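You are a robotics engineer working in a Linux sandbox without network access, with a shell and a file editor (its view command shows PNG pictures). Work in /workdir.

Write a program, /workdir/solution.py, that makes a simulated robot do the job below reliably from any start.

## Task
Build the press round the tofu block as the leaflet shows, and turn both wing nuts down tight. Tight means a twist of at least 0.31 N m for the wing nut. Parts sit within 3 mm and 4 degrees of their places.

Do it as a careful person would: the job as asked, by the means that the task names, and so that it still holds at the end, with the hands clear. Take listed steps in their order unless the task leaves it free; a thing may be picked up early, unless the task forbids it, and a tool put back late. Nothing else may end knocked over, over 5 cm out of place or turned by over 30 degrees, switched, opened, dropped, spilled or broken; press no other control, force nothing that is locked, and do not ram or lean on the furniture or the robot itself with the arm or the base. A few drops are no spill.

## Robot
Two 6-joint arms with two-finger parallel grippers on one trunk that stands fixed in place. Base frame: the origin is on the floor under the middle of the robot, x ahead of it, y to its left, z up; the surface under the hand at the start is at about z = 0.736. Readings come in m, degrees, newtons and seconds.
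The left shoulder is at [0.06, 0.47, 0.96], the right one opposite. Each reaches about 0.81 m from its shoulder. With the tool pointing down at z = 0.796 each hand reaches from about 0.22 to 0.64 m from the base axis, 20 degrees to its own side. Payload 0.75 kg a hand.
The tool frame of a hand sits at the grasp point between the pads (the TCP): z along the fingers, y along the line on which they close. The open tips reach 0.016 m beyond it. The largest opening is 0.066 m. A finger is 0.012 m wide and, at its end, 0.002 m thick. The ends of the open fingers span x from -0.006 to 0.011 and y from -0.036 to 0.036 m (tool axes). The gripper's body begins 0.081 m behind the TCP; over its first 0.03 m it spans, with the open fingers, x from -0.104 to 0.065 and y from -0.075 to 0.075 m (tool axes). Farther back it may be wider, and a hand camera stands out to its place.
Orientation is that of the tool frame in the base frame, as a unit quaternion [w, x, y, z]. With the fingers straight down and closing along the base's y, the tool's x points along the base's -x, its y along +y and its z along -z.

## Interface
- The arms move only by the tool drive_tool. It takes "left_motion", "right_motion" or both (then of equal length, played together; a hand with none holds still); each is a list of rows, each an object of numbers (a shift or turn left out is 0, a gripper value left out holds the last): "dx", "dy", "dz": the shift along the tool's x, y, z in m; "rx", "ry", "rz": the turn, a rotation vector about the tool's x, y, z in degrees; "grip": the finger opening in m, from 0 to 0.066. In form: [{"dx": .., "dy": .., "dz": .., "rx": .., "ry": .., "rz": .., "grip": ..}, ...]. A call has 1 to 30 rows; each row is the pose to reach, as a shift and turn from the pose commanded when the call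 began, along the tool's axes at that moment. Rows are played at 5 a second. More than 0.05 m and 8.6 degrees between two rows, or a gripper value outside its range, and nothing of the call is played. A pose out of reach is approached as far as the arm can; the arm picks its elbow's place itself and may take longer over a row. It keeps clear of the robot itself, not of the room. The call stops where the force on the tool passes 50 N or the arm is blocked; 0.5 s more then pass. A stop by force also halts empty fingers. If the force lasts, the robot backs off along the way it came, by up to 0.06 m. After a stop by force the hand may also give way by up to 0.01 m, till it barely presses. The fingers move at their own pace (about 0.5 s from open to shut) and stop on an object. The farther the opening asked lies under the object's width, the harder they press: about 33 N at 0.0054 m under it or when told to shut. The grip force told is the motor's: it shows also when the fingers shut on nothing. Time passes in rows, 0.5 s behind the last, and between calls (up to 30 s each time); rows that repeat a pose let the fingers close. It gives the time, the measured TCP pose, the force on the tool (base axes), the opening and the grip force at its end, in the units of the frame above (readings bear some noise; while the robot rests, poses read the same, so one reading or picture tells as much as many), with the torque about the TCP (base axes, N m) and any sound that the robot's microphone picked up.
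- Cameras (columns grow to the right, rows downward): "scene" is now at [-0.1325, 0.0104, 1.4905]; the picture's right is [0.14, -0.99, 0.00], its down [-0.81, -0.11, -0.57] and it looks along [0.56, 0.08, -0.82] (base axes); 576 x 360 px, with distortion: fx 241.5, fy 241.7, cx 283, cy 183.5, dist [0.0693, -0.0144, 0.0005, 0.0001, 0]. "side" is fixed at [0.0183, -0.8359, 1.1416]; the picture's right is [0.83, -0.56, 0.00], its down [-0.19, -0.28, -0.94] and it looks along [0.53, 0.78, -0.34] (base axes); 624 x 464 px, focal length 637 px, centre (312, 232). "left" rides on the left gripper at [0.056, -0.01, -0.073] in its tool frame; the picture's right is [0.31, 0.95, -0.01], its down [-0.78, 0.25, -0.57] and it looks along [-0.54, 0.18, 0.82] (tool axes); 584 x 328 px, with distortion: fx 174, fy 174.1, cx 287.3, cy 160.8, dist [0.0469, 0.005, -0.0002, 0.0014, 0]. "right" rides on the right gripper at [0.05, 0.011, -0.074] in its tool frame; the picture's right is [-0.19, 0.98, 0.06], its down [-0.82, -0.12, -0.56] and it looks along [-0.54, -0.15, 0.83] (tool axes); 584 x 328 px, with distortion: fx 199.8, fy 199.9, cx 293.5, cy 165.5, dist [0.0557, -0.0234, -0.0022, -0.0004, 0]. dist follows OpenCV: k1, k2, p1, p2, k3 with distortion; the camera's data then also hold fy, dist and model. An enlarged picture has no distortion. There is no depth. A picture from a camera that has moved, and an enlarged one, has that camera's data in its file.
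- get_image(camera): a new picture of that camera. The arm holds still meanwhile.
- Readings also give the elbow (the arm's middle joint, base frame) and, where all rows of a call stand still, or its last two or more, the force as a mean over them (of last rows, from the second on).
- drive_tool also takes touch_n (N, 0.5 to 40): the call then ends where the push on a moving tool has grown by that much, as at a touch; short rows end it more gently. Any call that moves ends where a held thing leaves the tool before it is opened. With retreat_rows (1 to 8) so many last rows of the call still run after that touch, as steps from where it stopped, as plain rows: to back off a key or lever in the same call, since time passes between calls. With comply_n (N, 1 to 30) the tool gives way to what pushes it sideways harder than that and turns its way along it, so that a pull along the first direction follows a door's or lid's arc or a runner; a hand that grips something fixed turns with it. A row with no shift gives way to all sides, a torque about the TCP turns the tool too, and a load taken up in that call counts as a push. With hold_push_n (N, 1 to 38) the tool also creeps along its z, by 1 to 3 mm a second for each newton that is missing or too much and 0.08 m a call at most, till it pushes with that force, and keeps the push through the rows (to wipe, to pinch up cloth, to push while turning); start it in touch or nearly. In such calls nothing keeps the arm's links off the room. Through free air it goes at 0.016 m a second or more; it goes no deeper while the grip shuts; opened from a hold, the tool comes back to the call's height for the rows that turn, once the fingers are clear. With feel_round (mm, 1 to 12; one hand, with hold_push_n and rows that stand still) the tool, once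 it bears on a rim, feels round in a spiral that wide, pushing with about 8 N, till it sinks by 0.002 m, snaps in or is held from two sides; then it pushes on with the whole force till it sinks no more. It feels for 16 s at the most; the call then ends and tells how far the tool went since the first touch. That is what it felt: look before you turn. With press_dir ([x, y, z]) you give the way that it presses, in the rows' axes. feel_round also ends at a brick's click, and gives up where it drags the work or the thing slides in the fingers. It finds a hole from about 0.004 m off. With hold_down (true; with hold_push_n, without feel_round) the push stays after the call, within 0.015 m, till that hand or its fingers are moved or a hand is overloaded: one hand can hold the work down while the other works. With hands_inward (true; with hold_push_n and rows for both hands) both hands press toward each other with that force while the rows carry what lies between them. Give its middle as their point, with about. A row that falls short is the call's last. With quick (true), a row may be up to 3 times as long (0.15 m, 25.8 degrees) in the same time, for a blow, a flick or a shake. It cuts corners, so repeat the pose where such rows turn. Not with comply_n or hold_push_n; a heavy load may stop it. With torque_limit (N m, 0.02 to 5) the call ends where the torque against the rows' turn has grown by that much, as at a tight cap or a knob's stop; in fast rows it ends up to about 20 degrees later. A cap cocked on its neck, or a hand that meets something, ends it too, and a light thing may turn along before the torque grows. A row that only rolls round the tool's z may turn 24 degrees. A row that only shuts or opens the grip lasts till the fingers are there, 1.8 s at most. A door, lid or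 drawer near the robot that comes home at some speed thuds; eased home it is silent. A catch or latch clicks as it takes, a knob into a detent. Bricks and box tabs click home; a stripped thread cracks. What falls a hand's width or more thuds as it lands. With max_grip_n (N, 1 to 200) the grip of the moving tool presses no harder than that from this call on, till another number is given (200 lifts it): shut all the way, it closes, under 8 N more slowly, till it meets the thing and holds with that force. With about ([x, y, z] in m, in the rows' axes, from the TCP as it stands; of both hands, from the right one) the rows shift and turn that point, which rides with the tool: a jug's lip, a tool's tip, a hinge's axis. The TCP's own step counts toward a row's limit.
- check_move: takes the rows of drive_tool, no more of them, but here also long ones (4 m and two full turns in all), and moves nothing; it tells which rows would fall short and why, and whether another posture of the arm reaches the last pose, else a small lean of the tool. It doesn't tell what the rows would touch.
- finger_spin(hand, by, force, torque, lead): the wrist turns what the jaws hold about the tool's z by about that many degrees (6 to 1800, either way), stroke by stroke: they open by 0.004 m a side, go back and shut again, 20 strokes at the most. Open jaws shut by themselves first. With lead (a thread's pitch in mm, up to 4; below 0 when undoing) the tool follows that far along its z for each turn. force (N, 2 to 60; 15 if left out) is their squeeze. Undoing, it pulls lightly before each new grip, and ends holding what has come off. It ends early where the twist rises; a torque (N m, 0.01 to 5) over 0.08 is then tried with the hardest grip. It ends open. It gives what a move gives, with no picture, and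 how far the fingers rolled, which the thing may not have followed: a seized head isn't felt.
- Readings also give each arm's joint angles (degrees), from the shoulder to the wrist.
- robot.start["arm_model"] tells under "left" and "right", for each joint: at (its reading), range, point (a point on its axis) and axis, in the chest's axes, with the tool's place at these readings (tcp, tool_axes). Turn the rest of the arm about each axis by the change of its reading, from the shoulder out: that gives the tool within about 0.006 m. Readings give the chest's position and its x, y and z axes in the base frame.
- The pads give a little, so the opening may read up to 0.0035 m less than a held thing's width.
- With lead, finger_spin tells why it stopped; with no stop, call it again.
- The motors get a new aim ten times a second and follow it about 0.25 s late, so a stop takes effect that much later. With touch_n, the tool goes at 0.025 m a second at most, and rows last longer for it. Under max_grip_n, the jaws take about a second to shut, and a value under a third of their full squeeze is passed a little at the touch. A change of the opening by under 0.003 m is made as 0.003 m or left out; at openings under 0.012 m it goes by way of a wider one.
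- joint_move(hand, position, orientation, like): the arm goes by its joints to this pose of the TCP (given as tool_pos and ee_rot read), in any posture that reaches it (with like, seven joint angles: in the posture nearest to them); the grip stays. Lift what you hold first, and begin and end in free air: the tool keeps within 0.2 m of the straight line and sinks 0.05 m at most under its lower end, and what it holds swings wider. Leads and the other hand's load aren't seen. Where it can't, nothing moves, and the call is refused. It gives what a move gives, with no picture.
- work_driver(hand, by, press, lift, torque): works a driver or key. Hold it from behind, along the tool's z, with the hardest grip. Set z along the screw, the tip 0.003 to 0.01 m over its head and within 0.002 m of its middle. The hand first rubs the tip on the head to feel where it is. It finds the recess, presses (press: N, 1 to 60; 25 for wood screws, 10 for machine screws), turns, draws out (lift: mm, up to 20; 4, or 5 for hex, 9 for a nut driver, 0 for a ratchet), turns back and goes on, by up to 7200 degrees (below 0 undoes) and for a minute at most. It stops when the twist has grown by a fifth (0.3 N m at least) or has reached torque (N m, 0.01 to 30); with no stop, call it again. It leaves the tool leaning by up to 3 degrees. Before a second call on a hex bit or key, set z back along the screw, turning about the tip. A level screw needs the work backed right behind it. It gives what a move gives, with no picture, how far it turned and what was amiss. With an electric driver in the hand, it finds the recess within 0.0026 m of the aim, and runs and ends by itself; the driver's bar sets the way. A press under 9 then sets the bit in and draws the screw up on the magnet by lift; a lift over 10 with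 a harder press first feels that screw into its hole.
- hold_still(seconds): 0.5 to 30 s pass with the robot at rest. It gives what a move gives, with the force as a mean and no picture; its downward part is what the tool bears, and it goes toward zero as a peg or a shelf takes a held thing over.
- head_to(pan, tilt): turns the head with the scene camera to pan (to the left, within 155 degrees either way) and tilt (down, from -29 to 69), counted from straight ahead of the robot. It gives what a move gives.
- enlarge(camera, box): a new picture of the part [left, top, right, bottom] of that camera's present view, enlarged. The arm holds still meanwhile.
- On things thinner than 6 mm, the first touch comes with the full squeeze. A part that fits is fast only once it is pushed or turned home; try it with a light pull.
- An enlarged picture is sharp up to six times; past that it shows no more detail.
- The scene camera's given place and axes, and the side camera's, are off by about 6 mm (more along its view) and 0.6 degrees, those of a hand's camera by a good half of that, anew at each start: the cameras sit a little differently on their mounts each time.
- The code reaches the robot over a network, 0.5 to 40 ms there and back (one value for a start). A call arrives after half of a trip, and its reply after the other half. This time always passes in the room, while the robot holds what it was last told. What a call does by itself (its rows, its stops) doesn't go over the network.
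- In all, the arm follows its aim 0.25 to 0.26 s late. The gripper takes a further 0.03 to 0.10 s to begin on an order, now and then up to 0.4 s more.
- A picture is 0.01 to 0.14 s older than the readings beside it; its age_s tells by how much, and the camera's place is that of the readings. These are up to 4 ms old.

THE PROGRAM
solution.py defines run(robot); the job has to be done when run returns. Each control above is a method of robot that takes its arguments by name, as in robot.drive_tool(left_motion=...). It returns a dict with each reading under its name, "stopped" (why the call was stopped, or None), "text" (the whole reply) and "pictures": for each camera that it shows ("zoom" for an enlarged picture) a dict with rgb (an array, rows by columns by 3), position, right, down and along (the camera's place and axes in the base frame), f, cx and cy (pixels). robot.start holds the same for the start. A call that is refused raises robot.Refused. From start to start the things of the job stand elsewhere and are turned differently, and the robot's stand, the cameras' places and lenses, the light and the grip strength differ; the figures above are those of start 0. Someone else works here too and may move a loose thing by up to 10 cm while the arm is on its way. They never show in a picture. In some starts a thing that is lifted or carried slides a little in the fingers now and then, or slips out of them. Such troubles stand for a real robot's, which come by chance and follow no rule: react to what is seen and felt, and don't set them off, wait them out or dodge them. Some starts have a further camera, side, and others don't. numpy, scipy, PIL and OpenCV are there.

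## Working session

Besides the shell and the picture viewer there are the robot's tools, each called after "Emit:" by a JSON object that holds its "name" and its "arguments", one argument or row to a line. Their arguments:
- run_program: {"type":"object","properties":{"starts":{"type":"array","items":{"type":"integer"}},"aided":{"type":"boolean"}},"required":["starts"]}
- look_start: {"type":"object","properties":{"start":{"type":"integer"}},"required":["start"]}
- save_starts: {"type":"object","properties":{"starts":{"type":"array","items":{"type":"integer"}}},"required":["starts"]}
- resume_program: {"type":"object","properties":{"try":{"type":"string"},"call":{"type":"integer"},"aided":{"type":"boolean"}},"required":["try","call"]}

Start 0 reads:
time: 0.0
left_tool_pos: [0.3316, 0.1219, 1.0048]
left_ee_rot: [-0.007, 0.002, 1.0, 0.009]
left_contact_force: [-0.8, 0.4, 0.7]
left_ft_torque: [0.01, 0.0, -0.01]
left_width: 0.066
left_gripper_force: 0.1
left_joint angles: [52.1, 17.5, 0.0, 77.1, 0.0, 86.8, 51.8]
left_elbow: [0.15, 0.354, 1.228]
right_tool_pos: [0.3705, -0.1925, 1.0211]
right_ee_rot: [-0.008, -0.003, 1.0, -0.007]
right_contact_force: [0.5, 0.3, 0.1]
right_ft_torque: [0.0, 0.02, 0.0]
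right_width: 0.066
right_gripper_force: 0.0
right_joint angles: [41.8, 12.1, 0.0, 81.7, 0.1, 87.4, 41.4]
right_elbow: [0.1509, -0.3891, 1.241]
chest position: [0.0001, -0.0001, 0.9601]
chest axes: [[1.0, 0.0001, 0.0], [-0.0001, 1.0, 0.0], [0.0, 0.0, 1.0]]
head pan, tilt: [8.0, 55.2]
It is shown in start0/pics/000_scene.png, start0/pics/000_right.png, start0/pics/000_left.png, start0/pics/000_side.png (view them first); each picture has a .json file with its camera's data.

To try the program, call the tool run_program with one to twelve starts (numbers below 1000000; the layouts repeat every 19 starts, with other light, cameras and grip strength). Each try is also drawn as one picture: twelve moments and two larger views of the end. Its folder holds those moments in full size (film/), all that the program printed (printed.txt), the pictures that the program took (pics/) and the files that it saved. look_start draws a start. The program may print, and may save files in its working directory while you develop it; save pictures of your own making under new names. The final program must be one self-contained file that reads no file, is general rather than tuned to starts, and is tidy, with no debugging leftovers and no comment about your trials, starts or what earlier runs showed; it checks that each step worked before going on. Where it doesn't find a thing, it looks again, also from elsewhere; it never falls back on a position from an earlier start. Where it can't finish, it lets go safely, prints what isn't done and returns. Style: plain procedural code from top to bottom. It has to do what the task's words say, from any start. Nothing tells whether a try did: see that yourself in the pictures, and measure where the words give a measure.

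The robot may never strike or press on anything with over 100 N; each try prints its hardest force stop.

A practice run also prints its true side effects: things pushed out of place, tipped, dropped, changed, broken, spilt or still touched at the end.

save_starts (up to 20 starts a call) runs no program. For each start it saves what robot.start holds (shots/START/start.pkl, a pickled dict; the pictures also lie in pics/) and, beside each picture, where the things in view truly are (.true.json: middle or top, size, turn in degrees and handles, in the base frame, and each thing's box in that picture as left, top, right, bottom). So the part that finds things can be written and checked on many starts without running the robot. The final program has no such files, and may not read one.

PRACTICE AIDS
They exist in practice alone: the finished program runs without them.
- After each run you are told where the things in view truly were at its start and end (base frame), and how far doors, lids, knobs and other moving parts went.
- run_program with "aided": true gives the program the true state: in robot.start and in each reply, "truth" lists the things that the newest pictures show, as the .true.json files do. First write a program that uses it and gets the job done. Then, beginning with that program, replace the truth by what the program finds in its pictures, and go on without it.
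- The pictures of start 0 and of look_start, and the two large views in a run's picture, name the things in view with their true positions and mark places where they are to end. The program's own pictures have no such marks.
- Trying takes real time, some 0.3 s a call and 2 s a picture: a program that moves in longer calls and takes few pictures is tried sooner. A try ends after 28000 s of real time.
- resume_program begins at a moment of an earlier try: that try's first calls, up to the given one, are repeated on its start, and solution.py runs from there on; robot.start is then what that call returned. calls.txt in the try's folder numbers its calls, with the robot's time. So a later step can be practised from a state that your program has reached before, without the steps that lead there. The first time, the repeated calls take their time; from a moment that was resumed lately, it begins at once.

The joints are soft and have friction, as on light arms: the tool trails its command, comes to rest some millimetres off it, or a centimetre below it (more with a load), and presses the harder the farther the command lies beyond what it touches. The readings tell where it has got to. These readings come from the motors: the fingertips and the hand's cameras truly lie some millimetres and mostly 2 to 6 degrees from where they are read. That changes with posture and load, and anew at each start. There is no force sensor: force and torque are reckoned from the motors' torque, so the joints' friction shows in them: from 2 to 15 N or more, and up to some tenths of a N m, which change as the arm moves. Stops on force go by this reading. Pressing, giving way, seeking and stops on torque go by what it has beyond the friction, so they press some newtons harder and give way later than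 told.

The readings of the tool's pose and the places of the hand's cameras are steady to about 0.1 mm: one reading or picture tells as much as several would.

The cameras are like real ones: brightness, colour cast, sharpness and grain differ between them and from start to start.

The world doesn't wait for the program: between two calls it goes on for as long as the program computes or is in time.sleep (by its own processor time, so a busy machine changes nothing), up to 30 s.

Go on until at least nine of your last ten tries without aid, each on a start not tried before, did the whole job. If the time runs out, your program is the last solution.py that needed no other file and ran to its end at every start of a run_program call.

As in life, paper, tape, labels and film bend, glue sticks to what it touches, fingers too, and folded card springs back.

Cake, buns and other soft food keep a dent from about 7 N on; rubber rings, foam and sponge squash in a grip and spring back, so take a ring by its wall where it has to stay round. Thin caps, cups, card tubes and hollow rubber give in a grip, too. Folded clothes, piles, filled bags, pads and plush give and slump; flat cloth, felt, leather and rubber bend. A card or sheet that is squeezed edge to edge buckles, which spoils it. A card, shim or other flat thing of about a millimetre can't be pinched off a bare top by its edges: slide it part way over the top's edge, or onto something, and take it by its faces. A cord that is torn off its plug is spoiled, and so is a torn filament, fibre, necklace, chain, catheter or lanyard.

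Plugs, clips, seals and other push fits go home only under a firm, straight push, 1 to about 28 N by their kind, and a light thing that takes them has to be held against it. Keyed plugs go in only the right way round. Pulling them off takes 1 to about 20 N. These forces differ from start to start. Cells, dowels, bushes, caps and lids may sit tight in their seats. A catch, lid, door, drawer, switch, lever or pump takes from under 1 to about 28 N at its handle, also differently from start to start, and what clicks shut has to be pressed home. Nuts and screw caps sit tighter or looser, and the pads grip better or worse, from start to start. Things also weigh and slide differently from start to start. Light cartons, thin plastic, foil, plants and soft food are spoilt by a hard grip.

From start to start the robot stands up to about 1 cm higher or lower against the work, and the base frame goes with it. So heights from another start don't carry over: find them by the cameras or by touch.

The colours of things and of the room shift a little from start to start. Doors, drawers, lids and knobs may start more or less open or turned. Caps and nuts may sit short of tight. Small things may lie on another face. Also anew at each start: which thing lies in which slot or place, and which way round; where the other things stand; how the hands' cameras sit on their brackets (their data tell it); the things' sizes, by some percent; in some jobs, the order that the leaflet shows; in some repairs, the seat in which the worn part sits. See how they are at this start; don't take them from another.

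```bash
cd /workdir; ls -laR . | head -50; cat start0/pics/*.json; nproc; free -g; python3 -V
```

```text
.:
total 16
drwxr-xr-x  4 agent agent 4096 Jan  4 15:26 .
drwxr-xr-x 22 root  root  4096 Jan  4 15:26 ..
drwxr-xr-x  2 agent agent 4096 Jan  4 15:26 pics
drwxr-xr-x  3 agent agent 4096 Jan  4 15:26 start0

./pics:
total 8
drwxr-xr-x 2 agent agent 4096 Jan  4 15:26 .
drwxr-xr-x 4 agent agent 4096 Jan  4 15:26 ..

./start0:
total 12
drwxr-xr-x 3 agent agent 4096 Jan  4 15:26 .
drwxr-xr-x 4 agent agent 4096 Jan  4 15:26 ..
drwxr-xr-x 2 agent agent 4096 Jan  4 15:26 pics

./start0/pics:
total 1196
drwxr-xr-x 2 agent agent   4096 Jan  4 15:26 .
drwxr-xr-x 3 agent agent   4096 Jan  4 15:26 ..
-rw-r--r-- 1 agent agent    273 Jan  1  1970 000_left.json
-rw-r--r-- 1 agent agent 224713 Jan  1  1970 000_left.png
-rw-r--r-- 1 agent agent    278 Jan  1  1970 000_right.json
-rw-r--r-- 1 agent agent 240187 Jan  1  1970 000_right.png
-rw-r--r-- 1 agent agent    277 Jan  1  1970 000_scene.json
-rw-r--r-- 1 agent agent 303767 Jan  1  1970 000_scene.png
-rw-r--r-- 1 agent agent    196 Jan  1  1970 000_side.json
-rw-r--r-- 1 agent agent 424120 Jan  1  1970 000_side.png
{"position": [0.2774, 0.1118, 1.078], "right": [-0.3025, 0.9526, 0.032], "down": [0.7919, 0.2326, 0.5645], "along": [0.5303, 0.1962, -0.8248], "f": 174.0, "cx": 287.3, "cy": 160.8, "fy": 174.1, "dist": [0.0469, 0.005, -0.0002, 0.0014, 0], "model": "radial", "age_s": 0.119}{"position": [0.3211, -0.18, 1.0959], "right": [0.1819, 0.9805, -0.0741], "down": [0.8309, -0.113, 0.5448], "along": [0.5259, -0.1608, -0.8352], "f": 199.8, "cx": 293.5, "cy": 165.5, "fy": 199.9, "dist": [0.0557, -0.0234, -0.0022, -0.0004, 0], "model": "radial", "age_s": 0.108}{"position": [-0.1325, 0.0104, 1.4905], "right": [0.1389, -0.9903, 0.0], "down":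 [-0.8136, -0.1141, -0.5702], "along": [0.5647, 0.0792, -0.8215], "f": 241.5, "cx": 283.0, "cy": 183.5, "fy": 241.7, "dist": [0.0693, -0.0144, 0.0005, 0.0001, 0], "model": "radial", "age_s": 0.111}{"position": [0.0183, -0.8359, 1.1416], "right": [0.8251, -0.565, 0.0], "down": [-0.191, -0.2788, -0.9412], "along": [0.5318, 0.7765, -0.338], "f": 637.4, "cx": 312.0, "cy": 232.0, "age_s": 0.094}2
               total        used        free      shared  buff/cache   available
Mem:               3           0           3           0           0           3
Swap:              0           0           0
Python 3.13.15
```

View /workdir/start0/pics/000_scene.png

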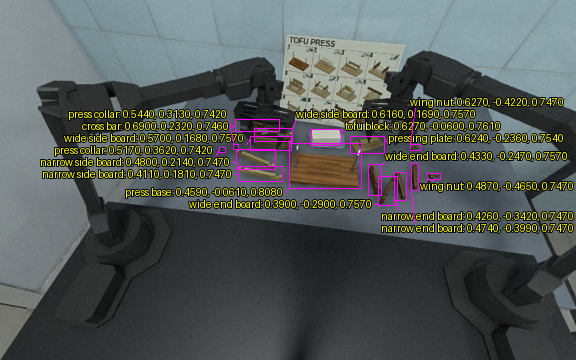

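View /workdir/start0/pics/000_right.png

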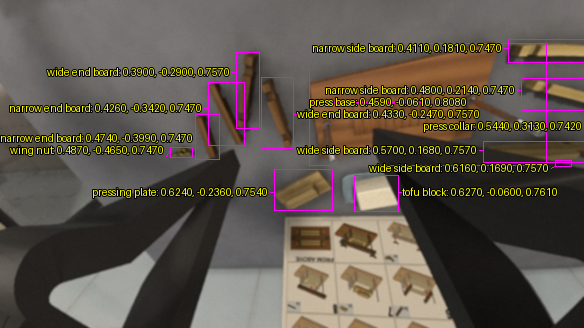

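View /workdir/start0/pics/000_left.png

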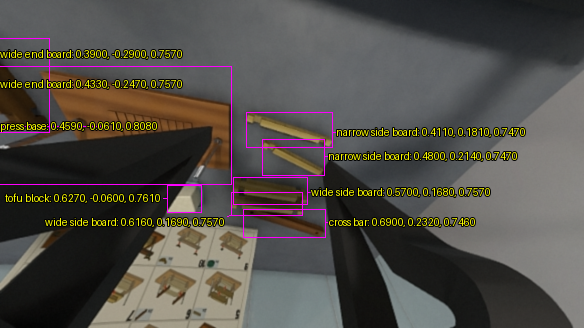

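View /workdir/start0/pics/000_side.png

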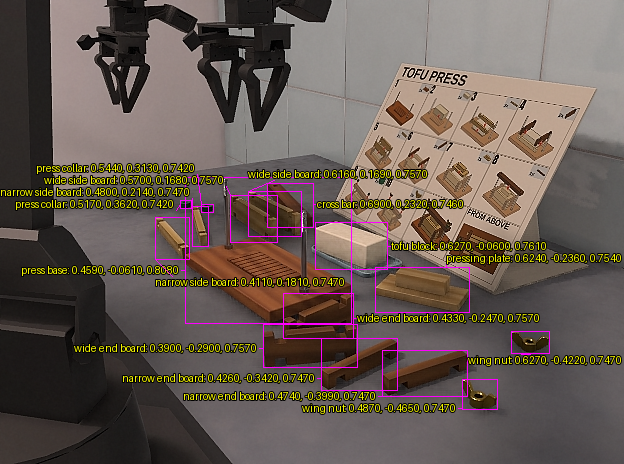

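Emit:
{"name": "save_starts", "arguments": {
  "starts": [0,1,2,3,4,5,6,7,8]
}}

```text
shots/0: start.pkl, pics/000_scene.true.json, pics/000_right.true.json, pics/000_left.true.json, pics/000_side.true.json
shots/1: start.pkl, pics/000_scene.true.json, pics/000_right.true.json, pics/000_left.true.json, pics/000_side.true.json
shots/2: start.pkl, pics/000_scene.true.json, pics/000_right.true.json, pics/000_left.true.json, pics/000_side.true.json
shots/3: start.pkl, pics/000_scene.true.json, pics/000_right.true.json, pics/000_left.true.json, pics/000_side.true.json
shots/4: start.pkl, pics/000_scene.true.json, pics/000_right.true.json, pics/000_left.true.json, pics/000_side.true.json
shots/5: start.pkl, pics/000_scene.true.json, pics/000_right.true.json, pics/000_left.true.json, pics/000_side.true.json
shots/6: start.pkl, pics/000_scene.true.json, pics/000_right.true.json, pics/000_left.true.json, pics/000_side.true.json
shots/7: start.pkl, pics/000_scene.true.json, pics/000_right.true.json, pics/000_left.true.json, pics/000_side.true.json
shots/8: start.pkl, pics/000_scene.true.json, pics/000_right.true.json, pics/000_left.true.json, pics/000_side.true.json
```

```bash
cd /workdir; ls shots/0 shots/0/pics; cat shots/0/pics/*scene.true.json; python3 -c "
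import pickle
d=pickle.load(open('shots/0/start.pkl','rb'))
for k,v in d.items():
    if k!='pictures': print(k,':',v)
for k,v in d['pictures'].items():
    print(k,{a:(b if a!='rgb' else b.shape) for a,b in v.items()})
"; pip list 2>/dev/null; which gcc g++ cc
```

```text
shots/0:
pics
start.pkl

shots/0/pics:
000_left.json
000_left.png
000_left.true.json
000_right.json
000_right.png
000_right.true.json
000_scene.json
000_scene.png
000_scene.true.json
000_side.json
000_side.png
000_side.true.json
{"time_s": 0.0, "things": [{"name": "press base", "centre": [0.459, -0.061, 0.808], "size": [0.252, 0.14, 0.142], "yaw": -88.0, "tilt": 0, "foot_top_z": [0.736, 0.879], "box": [289, 143, 361, 188]}, {"name": "tofu block", "centre": [0.627, -0.06, 0.761], "size": [0.118, 0.052, 0.041], "yaw": 99.0, "tilt": 0, "foot_top_z": [0.74, 0.782], "box": [311, 129, 341, 145]}, {"name": "narrow side board", "centre": [0.411, 0.181, 0.747], "size": [0.175, 0.012, 0.021], "yaw": -97.0, "tilt": 0, "foot_top_z": [0.736, 0.757], "box": [238, 166, 282, 181]}, {"name": "narrow side board", "centre": [0.48, 0.214, 0.747], "size": [0.175, 0.012, 0.021], "yaw": -110.0, "tilt": 0, "foot_top_z": [0.736, 0.757], "box": [236, 149, 275, 169]}, {"name": "wide end board", "centre": [0.433, -0.247, 0.757], "size": [0.109, 0.012, 0.041], "yaw": 7.0, "tilt": 0, "foot_top_z": [0.736, 0.778], "box": [368, 164, 381, 195]}, {"name": "wide end board", "centre": [0.39, -0.29, 0.757], "size": [0.109, 0.012, 0.041], "yaw": -25.0, "tilt": 0, "foot_top_z": [0.736, 0.778], "box": [378, 176, 397, 205]}, {"name": "wide side board", "centre": [0.57, 0.168, 0.757], "size": [0.175, 0.012, 0.041], "yaw": -94.0, "tilt": 0, "foot_top_z": [0.736, 0.778], "box": [250, 136, 291, 150]}, {"name": "wide side board", "centre": [0.616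, 0.169, 0.757], "size": [0.175, 0.012, 0.041], "yaw": -90.0, "tilt": 0, "foot_top_z": [0.736, 0.778], "box": [254, 128, 292, 141]}, {"name": "narrow end board", "centre": [0.426, -0.342, 0.747], "size": [0.109, 0.012, 0.021], "yaw": 5.0, "tilt": 0, "foot_top_z": [0.736, 0.757], "box": [394, 172, 406, 200]}, {"name": "narrow end board", "centre": [0.474, -0.399, 0.747], "size": [0.109, 0.012, 0.021], "yaw": -6.0, "tilt": 0, "foot_top_z": [0.736, 0.757], "box": [411, 163, 418, 190]}, {"name": "pressing plate", "centre": [0.624, -0.236, 0.754], "size": [0.123, 0.057, 0.035], "yaw": -63.0, "tilt": 0, "foot_top_z": [0.736, 0.771], "box": [350, 136, 384, 153]}, {"name": "cross bar", "centre": [0.69, 0.232, 0.746], "size": [0.252, 0.029, 0.019], "yaw": -107.0, "tilt": 0, "foot_top_z": [0.736, 0.755], "box": [235, 119, 279, 131]}, {"name": "press collar", "centre": [0.517, 0.362, 0.742], "size": [0.021, 0.021, 0.01], "yaw": -59.0, "tilt": 0, "foot_top_z": [0.736, 0.747], "box": [219, 147, 225, 152]}, {"name": "press collar", "centre": [0.544, 0.313, 0.742], "size": [0.021, 0.021, 0.01], "yaw": -84.0, "tilt": 0, "foot_top_z": [0.736, 0.747], "box": [233, 144, 238, 149]}, {"name": "wing nut", "centre": [0.487, -0.465, 0.747], "size": [0.043, 0.016, 0.021], "yaw": -88.0, "tilt": 0, "foot_top_z": [0.736, 0.757], "box": [427, 173, 440, 179]}, {"name": "wing nut", "centre": [0.627, -0.422, 0.747], "size": [0.043, 0.016, 0.021], "yaw": -55.0, "tilt": 0, "foot_top_z": [0.736, 0.757], "box": [410, 144, 420, 150]}]}stopped : None
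text : time: 0.0
left_tool_pos: [0.3316, 0.1219, 1.0048]
left_ee_rot: [-0.007, 0.002, 1.0, 0.009]
left_contact_force: [-0.8, 0.4, 0.7]
left_ft_torque: [0.01, 0.0, -0.01]
left_width: 0.066
left_gripper_force: 0.1
left_joint angles: [52.1, 17.5, 0.0, 77.1, 0.0, 86.8, 51.8]
left_elbow: [0.15, 0.354, 1.228]
right_tool_pos: [0.3705, -0.1925, 1.0211]
right_ee_rot: [-0.008, -0.003, 1.0, -0.007]
right_contact_force: [0.5, 0.3, 0.1]
right_ft_torque: [0.0, 0.02, 0.0]
right_width: 0.066
right_gripper_force: 0.0
right_joint angles: [41.8, 12.1, 0.0, 81.7, 0.1, 87.4, 41.4]
right_elbow: [0.1509, -0.3891, 1.241]
chest position: [0.0001, -0.0001, 0.9601]
chest axes: [[1.0, 0.0001, 0.0], [-0.0001, 1.0, 0.0], [0.0, 0.0, 1.0]]
head pan, tilt: [8.0, 55.2]
time : 0.0
left_tool_pos : [0.3316, 0.1219, 1.0048]
left_ee_rot : [-0.007, 0.002, 1.0, 0.009]
left_contact_force : [-0.8, 0.4, 0.7]
left_ft_torque : [0.01, 0.0, -0.01]
left_width : 0.066
left_gripper_force : 0.1
left_joint angles : [52.1, 17.5, 0.0, 77.1, 0.0, 86.8, 51.8]
left_elbow : [0.15, 0.354, 1.228]
right_tool_pos : [0.3705, -0.1925, 1.0211]
right_ee_rot : [-0.008, -0.003, 1.0, -0.007]
right_contact_force : [0.5, 0.3, 0.1]
right_ft_torque : [0.0, 0.02, 0.0]
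right_width : 0.066
right_gripper_force : 0.0
right_joint angles : [41.8, 12.1, 0.0, 81.7, 0.1, 87.4, 41.4]
right_elbow : [0.1509, -0.3891, 1.241]
chest position : [0.0001, -0.0001, 0.9601]
chest axes : [[1.0, 0.0001, 0.0], [-0.0001, 1.0, 0.0], [0.0, 0.0, 1.0]]
head pan, tilt : [8.0, 55.2]
arm_model : {'left': {'at': [52.05, 17.46, 0.0, 77.07, 0.01, 86.81, 51.8], 'range': [[-175.0, 175.0], [-104.0, 70.0], [0.0, 0.0], [2.0, 178.0], [-175.0, 175.0], [-105.0, 126.0], [-175.0, 175.0]], 'point': [[0.06, 0.47, -0.048], [0.06, 0.47, 0.0], [0.06, 0.47, 0.0], [0.1503, 0.3542, 0.2683], [0.2729, 0.197, 0.2525], [0.3342, 0.1184, 0.2446], [0.3327, 0.1203, 0.1399]], 'axis': [[0.0, 0.0, -1.0], [0.7886, 0.6149, 0.0], [0.0, 0.0, 0.0], [0.7886, 0.6149, 0.0], [-0.613, 0.7861, 0.079], [0.7886, 0.6149, -0.0002], [0.0145, -0.0183, 0.9997]], 'slides': [False, False, False, False, False, False, False], 'tcp': [0.3314, 0.122, 0.0449], 'tool_axes': [[-0.9999, 0.0036, 0.0138], [0.0038, 0.9998, 0.0183], [-0.0137, 0.0183, -0.9997]]}, 'right': {'at': [41.76, 12.15, 0.0, 81.66, 0.08, 87.42, 41.42], 'range': [[-175.0, 175.0], [-104.0, 70.0], [0.0, 0.0], [2.0, 178.0], [-175.0, 175.0], [-105.0, 126.0], [-175.0, 175.0]], 'point': [[0.06, -0.47, -0.0481], [0.06, -0.47, 0.0], [0.06, -0.47, 0.0], [0.1505, -0.3892, 0.2808], [0.2994, -0.2563, 0.2675], [0.3738, -0.1898, 0.2608], [0.372, -0.1912, 0.1561]], 'axis': [[0.0, 0.0, 1.0], [-0.666, 0.7459, 0.0], [0.0, 0.0, 0.0], [-0.666, 0.7459, 0.0], [0.7443, 0.6646, -0.0664], [-0.666, 0.746, 0.0014], [-0.017, -0.0133, -0.9998]], 'slides': [False, False, False, False, False, False, False], 'tcp': [0.3705, -0.1925, 0.0611], 'tool_axes': [[-0.9999, -0.005, 0.0163], [-0.0053, 0.9999, -0.0132], [-0.0162, -0.0133, -0.9998]]}}
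scene {'position': array([-0.1325,  0.0104,  1.4905]), 'right': array([ 0.1389, -0.9903,  0.    ]), 'down': array([-0.8136, -0.1141, -0.5702]), 'along': array([ 0.5647,  0.0792, -0.8215]), 'f': 241.5, 'cx': 283.0, 'cy': 183.5, 'fy': 241.7, 'dist': array([ 0.0693, -0.0144,  0.0005,  0.0001,  0.    ]), 'model': 'radial', 'age_s': 0.111, 'rgb': (360, 576, 3)}
right {'position': array([ 0.3211, -0.18  ,  1.0959]), 'right': array([ 0.1819,  0.9805, -0.0741]), 'down': array([ 0.8309, -0.113 ,  0.5448]), 'along': array([ 0.5259, -0.1608, -0.8352]), 'f': 199.8, 'cx': 293.5, 'cy': 165.5, 'fy': 199.9, 'dist': array([ 0.0557, -0.0234, -0.0022, -0.0004,  0.    ]), 'model': 'radial', 'age_s': 0.108, 'rgb': (328, 584, 3)}
left {'position': array([0.2774, 0.1118, 1.078 ]), 'right': array([-0.3025,  0.9526,  0.032 ]), 'down': array([0.7919, 0.2326, 0.5645]), 'along': array([ 0.5303,  0.1962, -0.8248]), 'f': 174.0, 'cx': 287.3, 'cy': 160.8, 'fy': 174.1, 'dist': array([ 0.0469,  0.005 , -0.0002,  0.0014,  0.    ]), 'model': 'radial', 'age_s': 0.119, 'rgb': (328, 584, 3)}
side {'position': array([ 0.0183, -0.8359,  1.1416]), 'right': array([ 0.8251, -0.565 ,  0.    ]), 'down': array([-0.191 , -0.2788, -0.9412]), 'along': array([ 0.5318,  0.7765, -0.338 ]), 'f': 637.4, 'cx': 312.0, 'cy': 232.0, 'age_s': 0.094, 'rgb': (464, 624, 3)}which: no gcc in (/usr/local/sbin:/usr/local/bin:/usr/sbin:/usr/bin:/sbin:/bin)
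which: no g++ in (/usr/local/sbin:/usr/local/bin:/usr/sbin:/usr/bin:/sbin:/bin)
which: no cc in (/usr/local/sbin:/usr/local/bin:/usr/sbin:/usr/bin:/sbin:/bin)
```

```bash
cd /workdir; python3 -c "
import numpy, scipy, cv2, PIL
print(numpy.__version__, scipy.__version__, cv2.__version__, PIL.__version__)
import pkgutil
print([m.name for m in pkgutil.iter_modules() if 'site-packages' in str(m.module_finder)])
"
cat > solution.py <<'E'
import numpy as np, pickle
from PIL import Image
def run(robot):
    def z(cam,box,name):
        r=robot.enlarge(camera=cam,box=box)
        p=r['pictures']['zoom']
        print(name,{k:(v if k!='rgb' else v.shape) for k,v in p.items()}, r['text'])
        Image.fromarray(p['rgb']).save(name+'.png')
    z('side',[335,55,605,290],'leaf')
    z('side',[370,70,480,150],'leaf1')
    z('side',[450,80,570,170],'leaf2')
    z('side',[350,115,460,195],'leaf3')
    z('side',[430,135,550,225],'leaf4')
    z('side',[335,160,445,240],'leaf5')
    z('side',[400,190,530,290],'leaf6')
    z('side',[140,160,400,355],'parts1')
    z('side',[250,260,450,410],'parts2')
    z('side',[400,300,560,420],'parts3')
    z('side',[150,170,290,275],'parts4')
    z('side',[290,200,480,330],'parts5')
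    z('scene',[275,25,415,125],'sleaf')
    z('scene',[210,100,450,220],'sparts')
    z('scene',[280,130,376,190],'sbase')
E
cat > mont.py <<'E'
import sys
from PIL import Image
out=sys.argv[1]; cols=int(sys.argv[2]); fs=sys.argv[3:]
ims=[Image.open(f).convert('RGB') for f in fs]
w=max(i.width for i in ims); h=max(i.height for i in ims)
rows=(len(ims)+cols-1)//cols
M=Image.new('RGB',(w*cols,h*rows))
for k,i in enumerate(ims): M.paste(i,((k%cols)*w,(k//cols)*h))
M.save(out)
E
python3 mont.py /tmp/m.png 3 shots/?/pics/000_scene.png;python3 mont.py /tmp/m2.png 3 shots/?/pics/000_side.png
```

```text
2.3.5 1.16.1 4.12.0 12.3.0
['OpenGL', 'PIL', 'absl', 'etils', 'fsspec', 'glfw', 'importlib_resources', 'mujoco', 'numpy', 'scipy', 'typing_extensions', 'zipp']
```

Emit:
{"name": "run_program", "arguments": {
  "starts": [0],
  "aided": true
}}

```text
start 0: the program ran to its end; ended at 3 s after 15 calls; force stops 0; side effects: none; picture: runs/002_start0/film.png
truly, at the start (base frame, m): press base middle [0.459, -0.061, 0.808], turned -88.0 degrees; tofu block middle [0.627, -0.06, 0.761], turned 99.0 degrees; narrow side board middle [0.411, 0.181, 0.747], turned -97.0 degrees; narrow side board middle [0.48, 0.214, 0.747], turned -110.0 degrees; wide end board middle [0.433, -0.247, 0.757], turned 7.0 degrees; wide end board middle [0.39, -0.29, 0.757], turned -25.0 degrees; wide side board middle [0.57, 0.168, 0.757], turned -94.0 degrees; wide side board middle [0.616, 0.169, 0.757], turned -90.0 degrees; narrow end board middle [0.426, -0.342, 0.747], turned 5.0 degrees; narrow end board middle [0.474, -0.399, 0.747], turned -6.0 degrees; pressing plate middle [0.624, -0.236, 0.754], turned -63.0 degrees; cross bar middle [0.69, 0.232,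 0.746], turned -107.0 degrees; press collar middle [0.517, 0.362, 0.742], turned -59.0 degrees; press collar middle [0.544, 0.313, 0.742], turned -84.0 degrees; wing nut middle [0.487, -0.465, 0.747], turned -88.0 degrees; wing nut middle [0.627, -0.422, 0.747], turned -55.0 degrees
truly, at the end (base frame, m): press base middle [0.459, -0.061, 0.808], turned -88.0 degrees; tofu block middle [0.627, -0.06, 0.761], turned 99.0 degrees; narrow side board middle [0.411, 0.181, 0.747], turned -97.0 degrees; narrow side board middle [0.48, 0.214, 0.747], turned -110.0 degrees; wide end board middle [0.433, -0.247, 0.757], turned 7.0 degrees; wide end board middle [0.39, -0.29, 0.757], turned -25.0 degrees; wide side board middle [0.57, 0.168, 0.757], turned -94.0 degrees; wide side board middle [0.616, 0.169, 0.757], turned -90.0 degrees; narrow end board middle [0.426, -0.342, 0.747], turned 5.0 degrees; narrow end board middle [0.474, -0.399, 0.747], turned -6.0 degrees; pressing plate middle [0.624, -0.236, 0.754], turned -63.0 degrees; cross bar middle [0.69, 0.232, 0.746], turned -107.0 degrees; press collar middle [0.517, 0.362, 0.742], turned -59.0 degrees; press collar middle [0.544, 0.313, 0.742], turned -84.0 degrees; wing nut middle [0.487, -0.465, 0.747], turned -88.0 degrees; wing nut middle [0.627, -0.422, 0.747], turned -55.0 degrees

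parts1 {'position': array([ 0.0183, -0.8359,  1.1416]), 'right': array([ 0.8251, -0.565 ,  0.    ]), 'down': array([-0.191 , -0.2788, -0.9412]), 'along': array([ 0.5318,  0.7765, -0.338 ]), 'f': 1516.7, 'cx': 411.9, 'cy': 171.3, 'age_s': 0.114, 'rgb': (464, 624, 3)} 2.38 times; it has an f, cx and cy of its own
parts2 {'position': array([ 0.0183, -0.8359,  1.1416]), 'right': array([ 0.8251, -0.565 ,  0.    ]), 'down': array([-0.191 , -0.2788, -0.9412]), 'along': array([ 0.5318,  0.7765, -0.338 ]), 'f': 1971.7, 'cx': 194.5, 'cy': -86.6, 'age_s': 0.114, 'rgb': (464, 624, 3)} 3.09 times; it has an f, cx and cy of its own
parts3 {'position': array([ 0.0183, -0.8359,  1.1416]), 'right': array([ 0.8251, -0.565 ,  0.    ]), 'down': array([-0.191 , -0.2788, -0.9412]), 'along': array([ 0.5318,  0.7765, -0.338 ]), 'f': 2464.7, 'cx': -337.6, 'cy': -262.9, 'age_s': 0.114, 'rgb': (464, 624, 3)} 3.87 times; it has an f, cx and cy of its own
parts4 {'position': array([ 0.0183, -0.8359,  1.1416]), 'right': array([ 0.8251, -0.565 ,  0.    ]), 'down': array([-0.191 , -0.2788, -0.9412]), 'along': array([ 0.5318,  0.7765, -0.338 ]), 'f': 2816.8, 'cx': 718.6, 'cy': 274.0, 'age_s': 0.091, 'rgb': (464, 624, 3)} 4.42 times; it has an f, cx and cy of its own
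parts5 {'position': array([ 0.0183, -0.8359,  1.1416]), 'right': array([ 0.8251, -0.565 ,  0.    ]), 'down': array([-0.191 , -0.2788, -0.9412]), 'along': array([ 0.5318,  0.7765, -0.338 ]), 'f': 2093.4, 'cx': 72.3, 'cy': 123.6, 'age_s': 0.091, 'rgb': (464, 624, 3)} 3.28 times; it has an f, cx and cy of its own
sleaf {'position': array([-0.1325,  0.0104,  1.4905]), 'right': array([ 0.1388, -0.9903,  0.    ]), 'down': array([-0.8136, -0.114 , -0.5702]), 'along': array([ 0.5647,  0.0791, -0.8215]), 'f': 889.9, 'cx': 64.5, 'cy': 569.1, 'age_s': 0.108, 'rgb': (358, 576, 3)} 3.68 times; it has an f, cx and cy of its own
sparts {'position': array([-0.1325,  0.0104,  1.4905]), 'right': array([ 0.1388, -0.9903,  0.    ]), 'down': array([-0.8136, -0.114 , -0.5702]), 'along': array([ 0.5647,  0.0791, -0.8215]), 'f': 592.4, 'cx': 177.7, 'cy': 235.8, 'age_s': 0.092, 'rgb': (358, 576, 3)} 2.45 times; it has an f, cx and cy of its own
sbase {'position': array([-0.1325,  0.0104,  1.4905]), 'right': array([ 0.1388, -0.9903,  0.    ]), 'down': array([-0.8136, -0.114 , -0.5702]), 'along': array([ 0.5647,  0.0791, -0.8215]), 'f': 1447.0, 'cx': 21.0, 'cy': 319.3, 'age_s': 0.119, 'rgb': (358, 576, 3)} 5.99 times; it has an f, cx and cy of its own
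```

View /tmp/m.png

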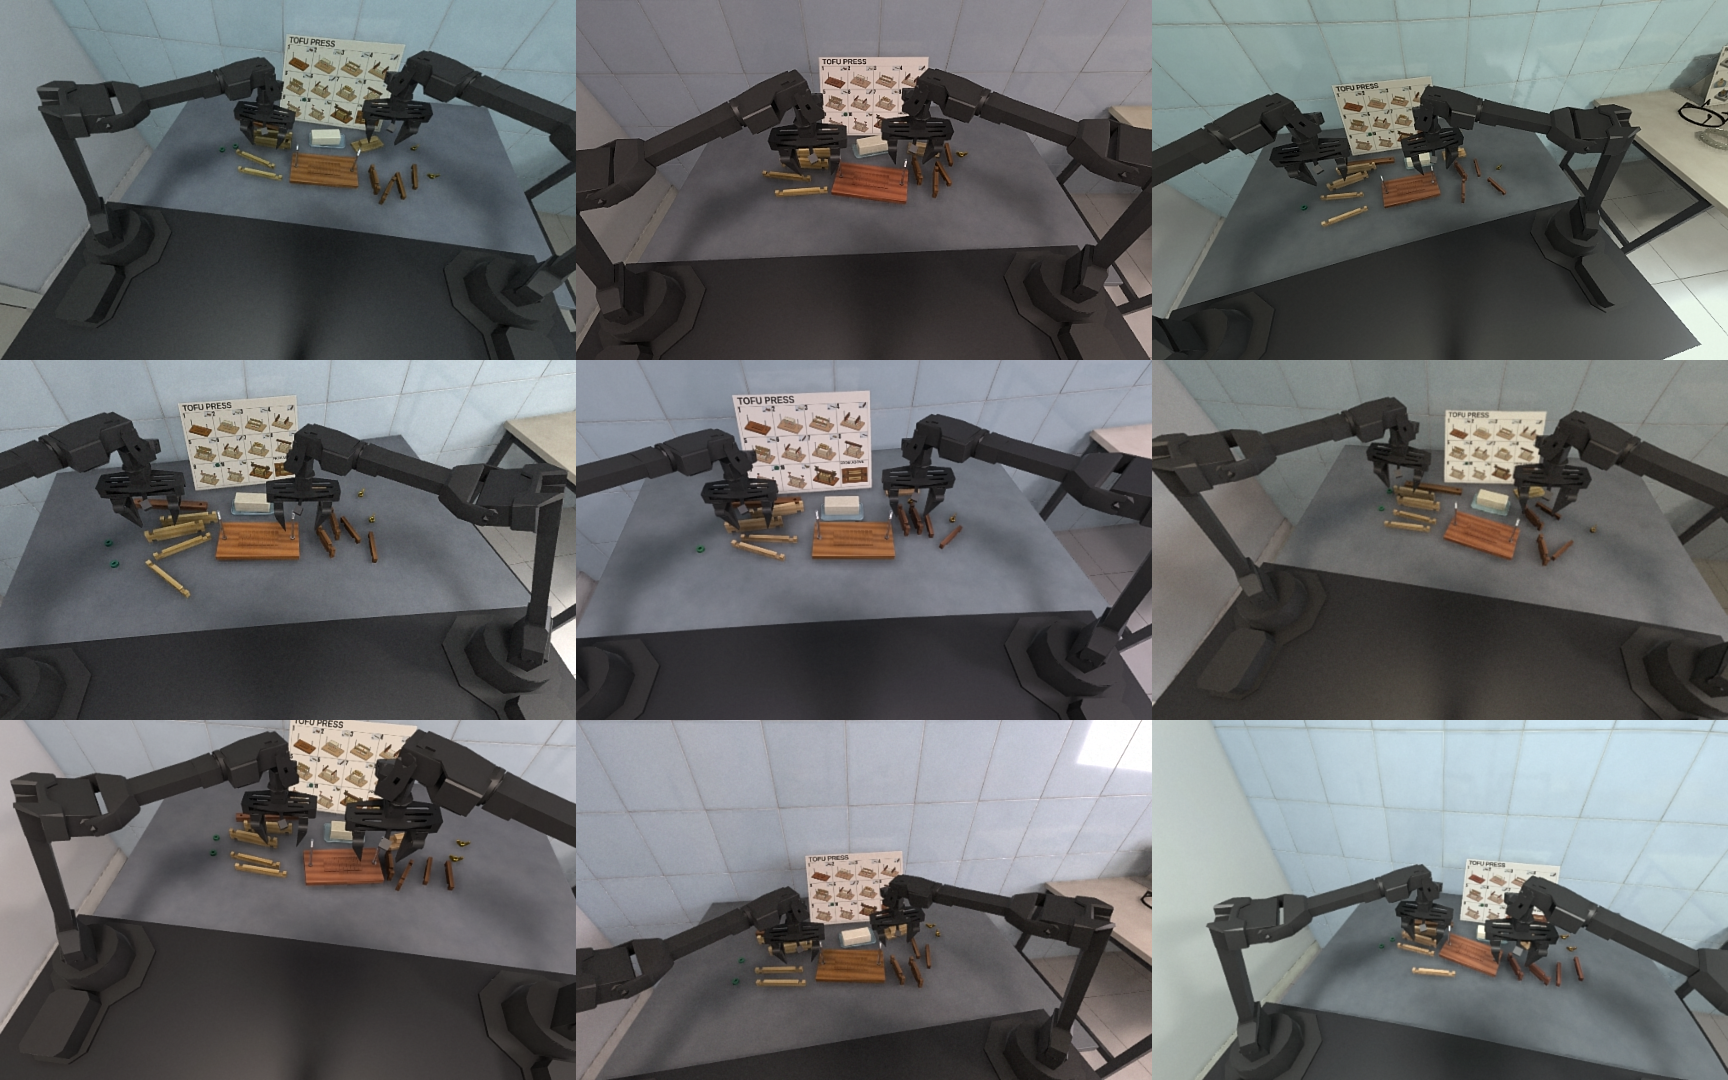

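```bash
cd /workdir/runs/002_start0; ls . pics; python3 ../../mont.py /tmp/m.png 2 leaf[1-6].png; python3 ../../mont.py /tmp/m2.png 2 parts*.png sbase.png
```

```text
.:
calls.txt
film
film.png
leaf.png
leaf1.png
leaf2.png
leaf3.png
leaf4.png
leaf5.png
leaf6.png
parts1.png
parts2.png
parts3.png
parts4.png
parts5.png
pics
printed.txt
sbase.png
sleaf.png
solution.py
sparts.png

pics:
000_left.json
000_left.png
000_right.json
000_right.png
000_scene.json
000_scene.png
000_side.json
000_side.png
001_zoom.json
001_zoom.png
002_zoom.json
002_zoom.png
003_zoom.json
003_zoom.png
004_zoom.json
004_zoom.png
005_zoom.json
005_zoom.png
006_zoom.json
006_zoom.png
007_zoom.json
007_zoom.png
008_zoom.json
008_zoom.png
009_zoom.json
009_zoom.png
010_zoom.json
010_zoom.png
011_zoom.json
011_zoom.png
012_zoom.json
012_zoom.png
013_zoom.json
013_zoom.png
014_zoom.json
014_zoom.png
015_zoom.json
015_zoom.png
```

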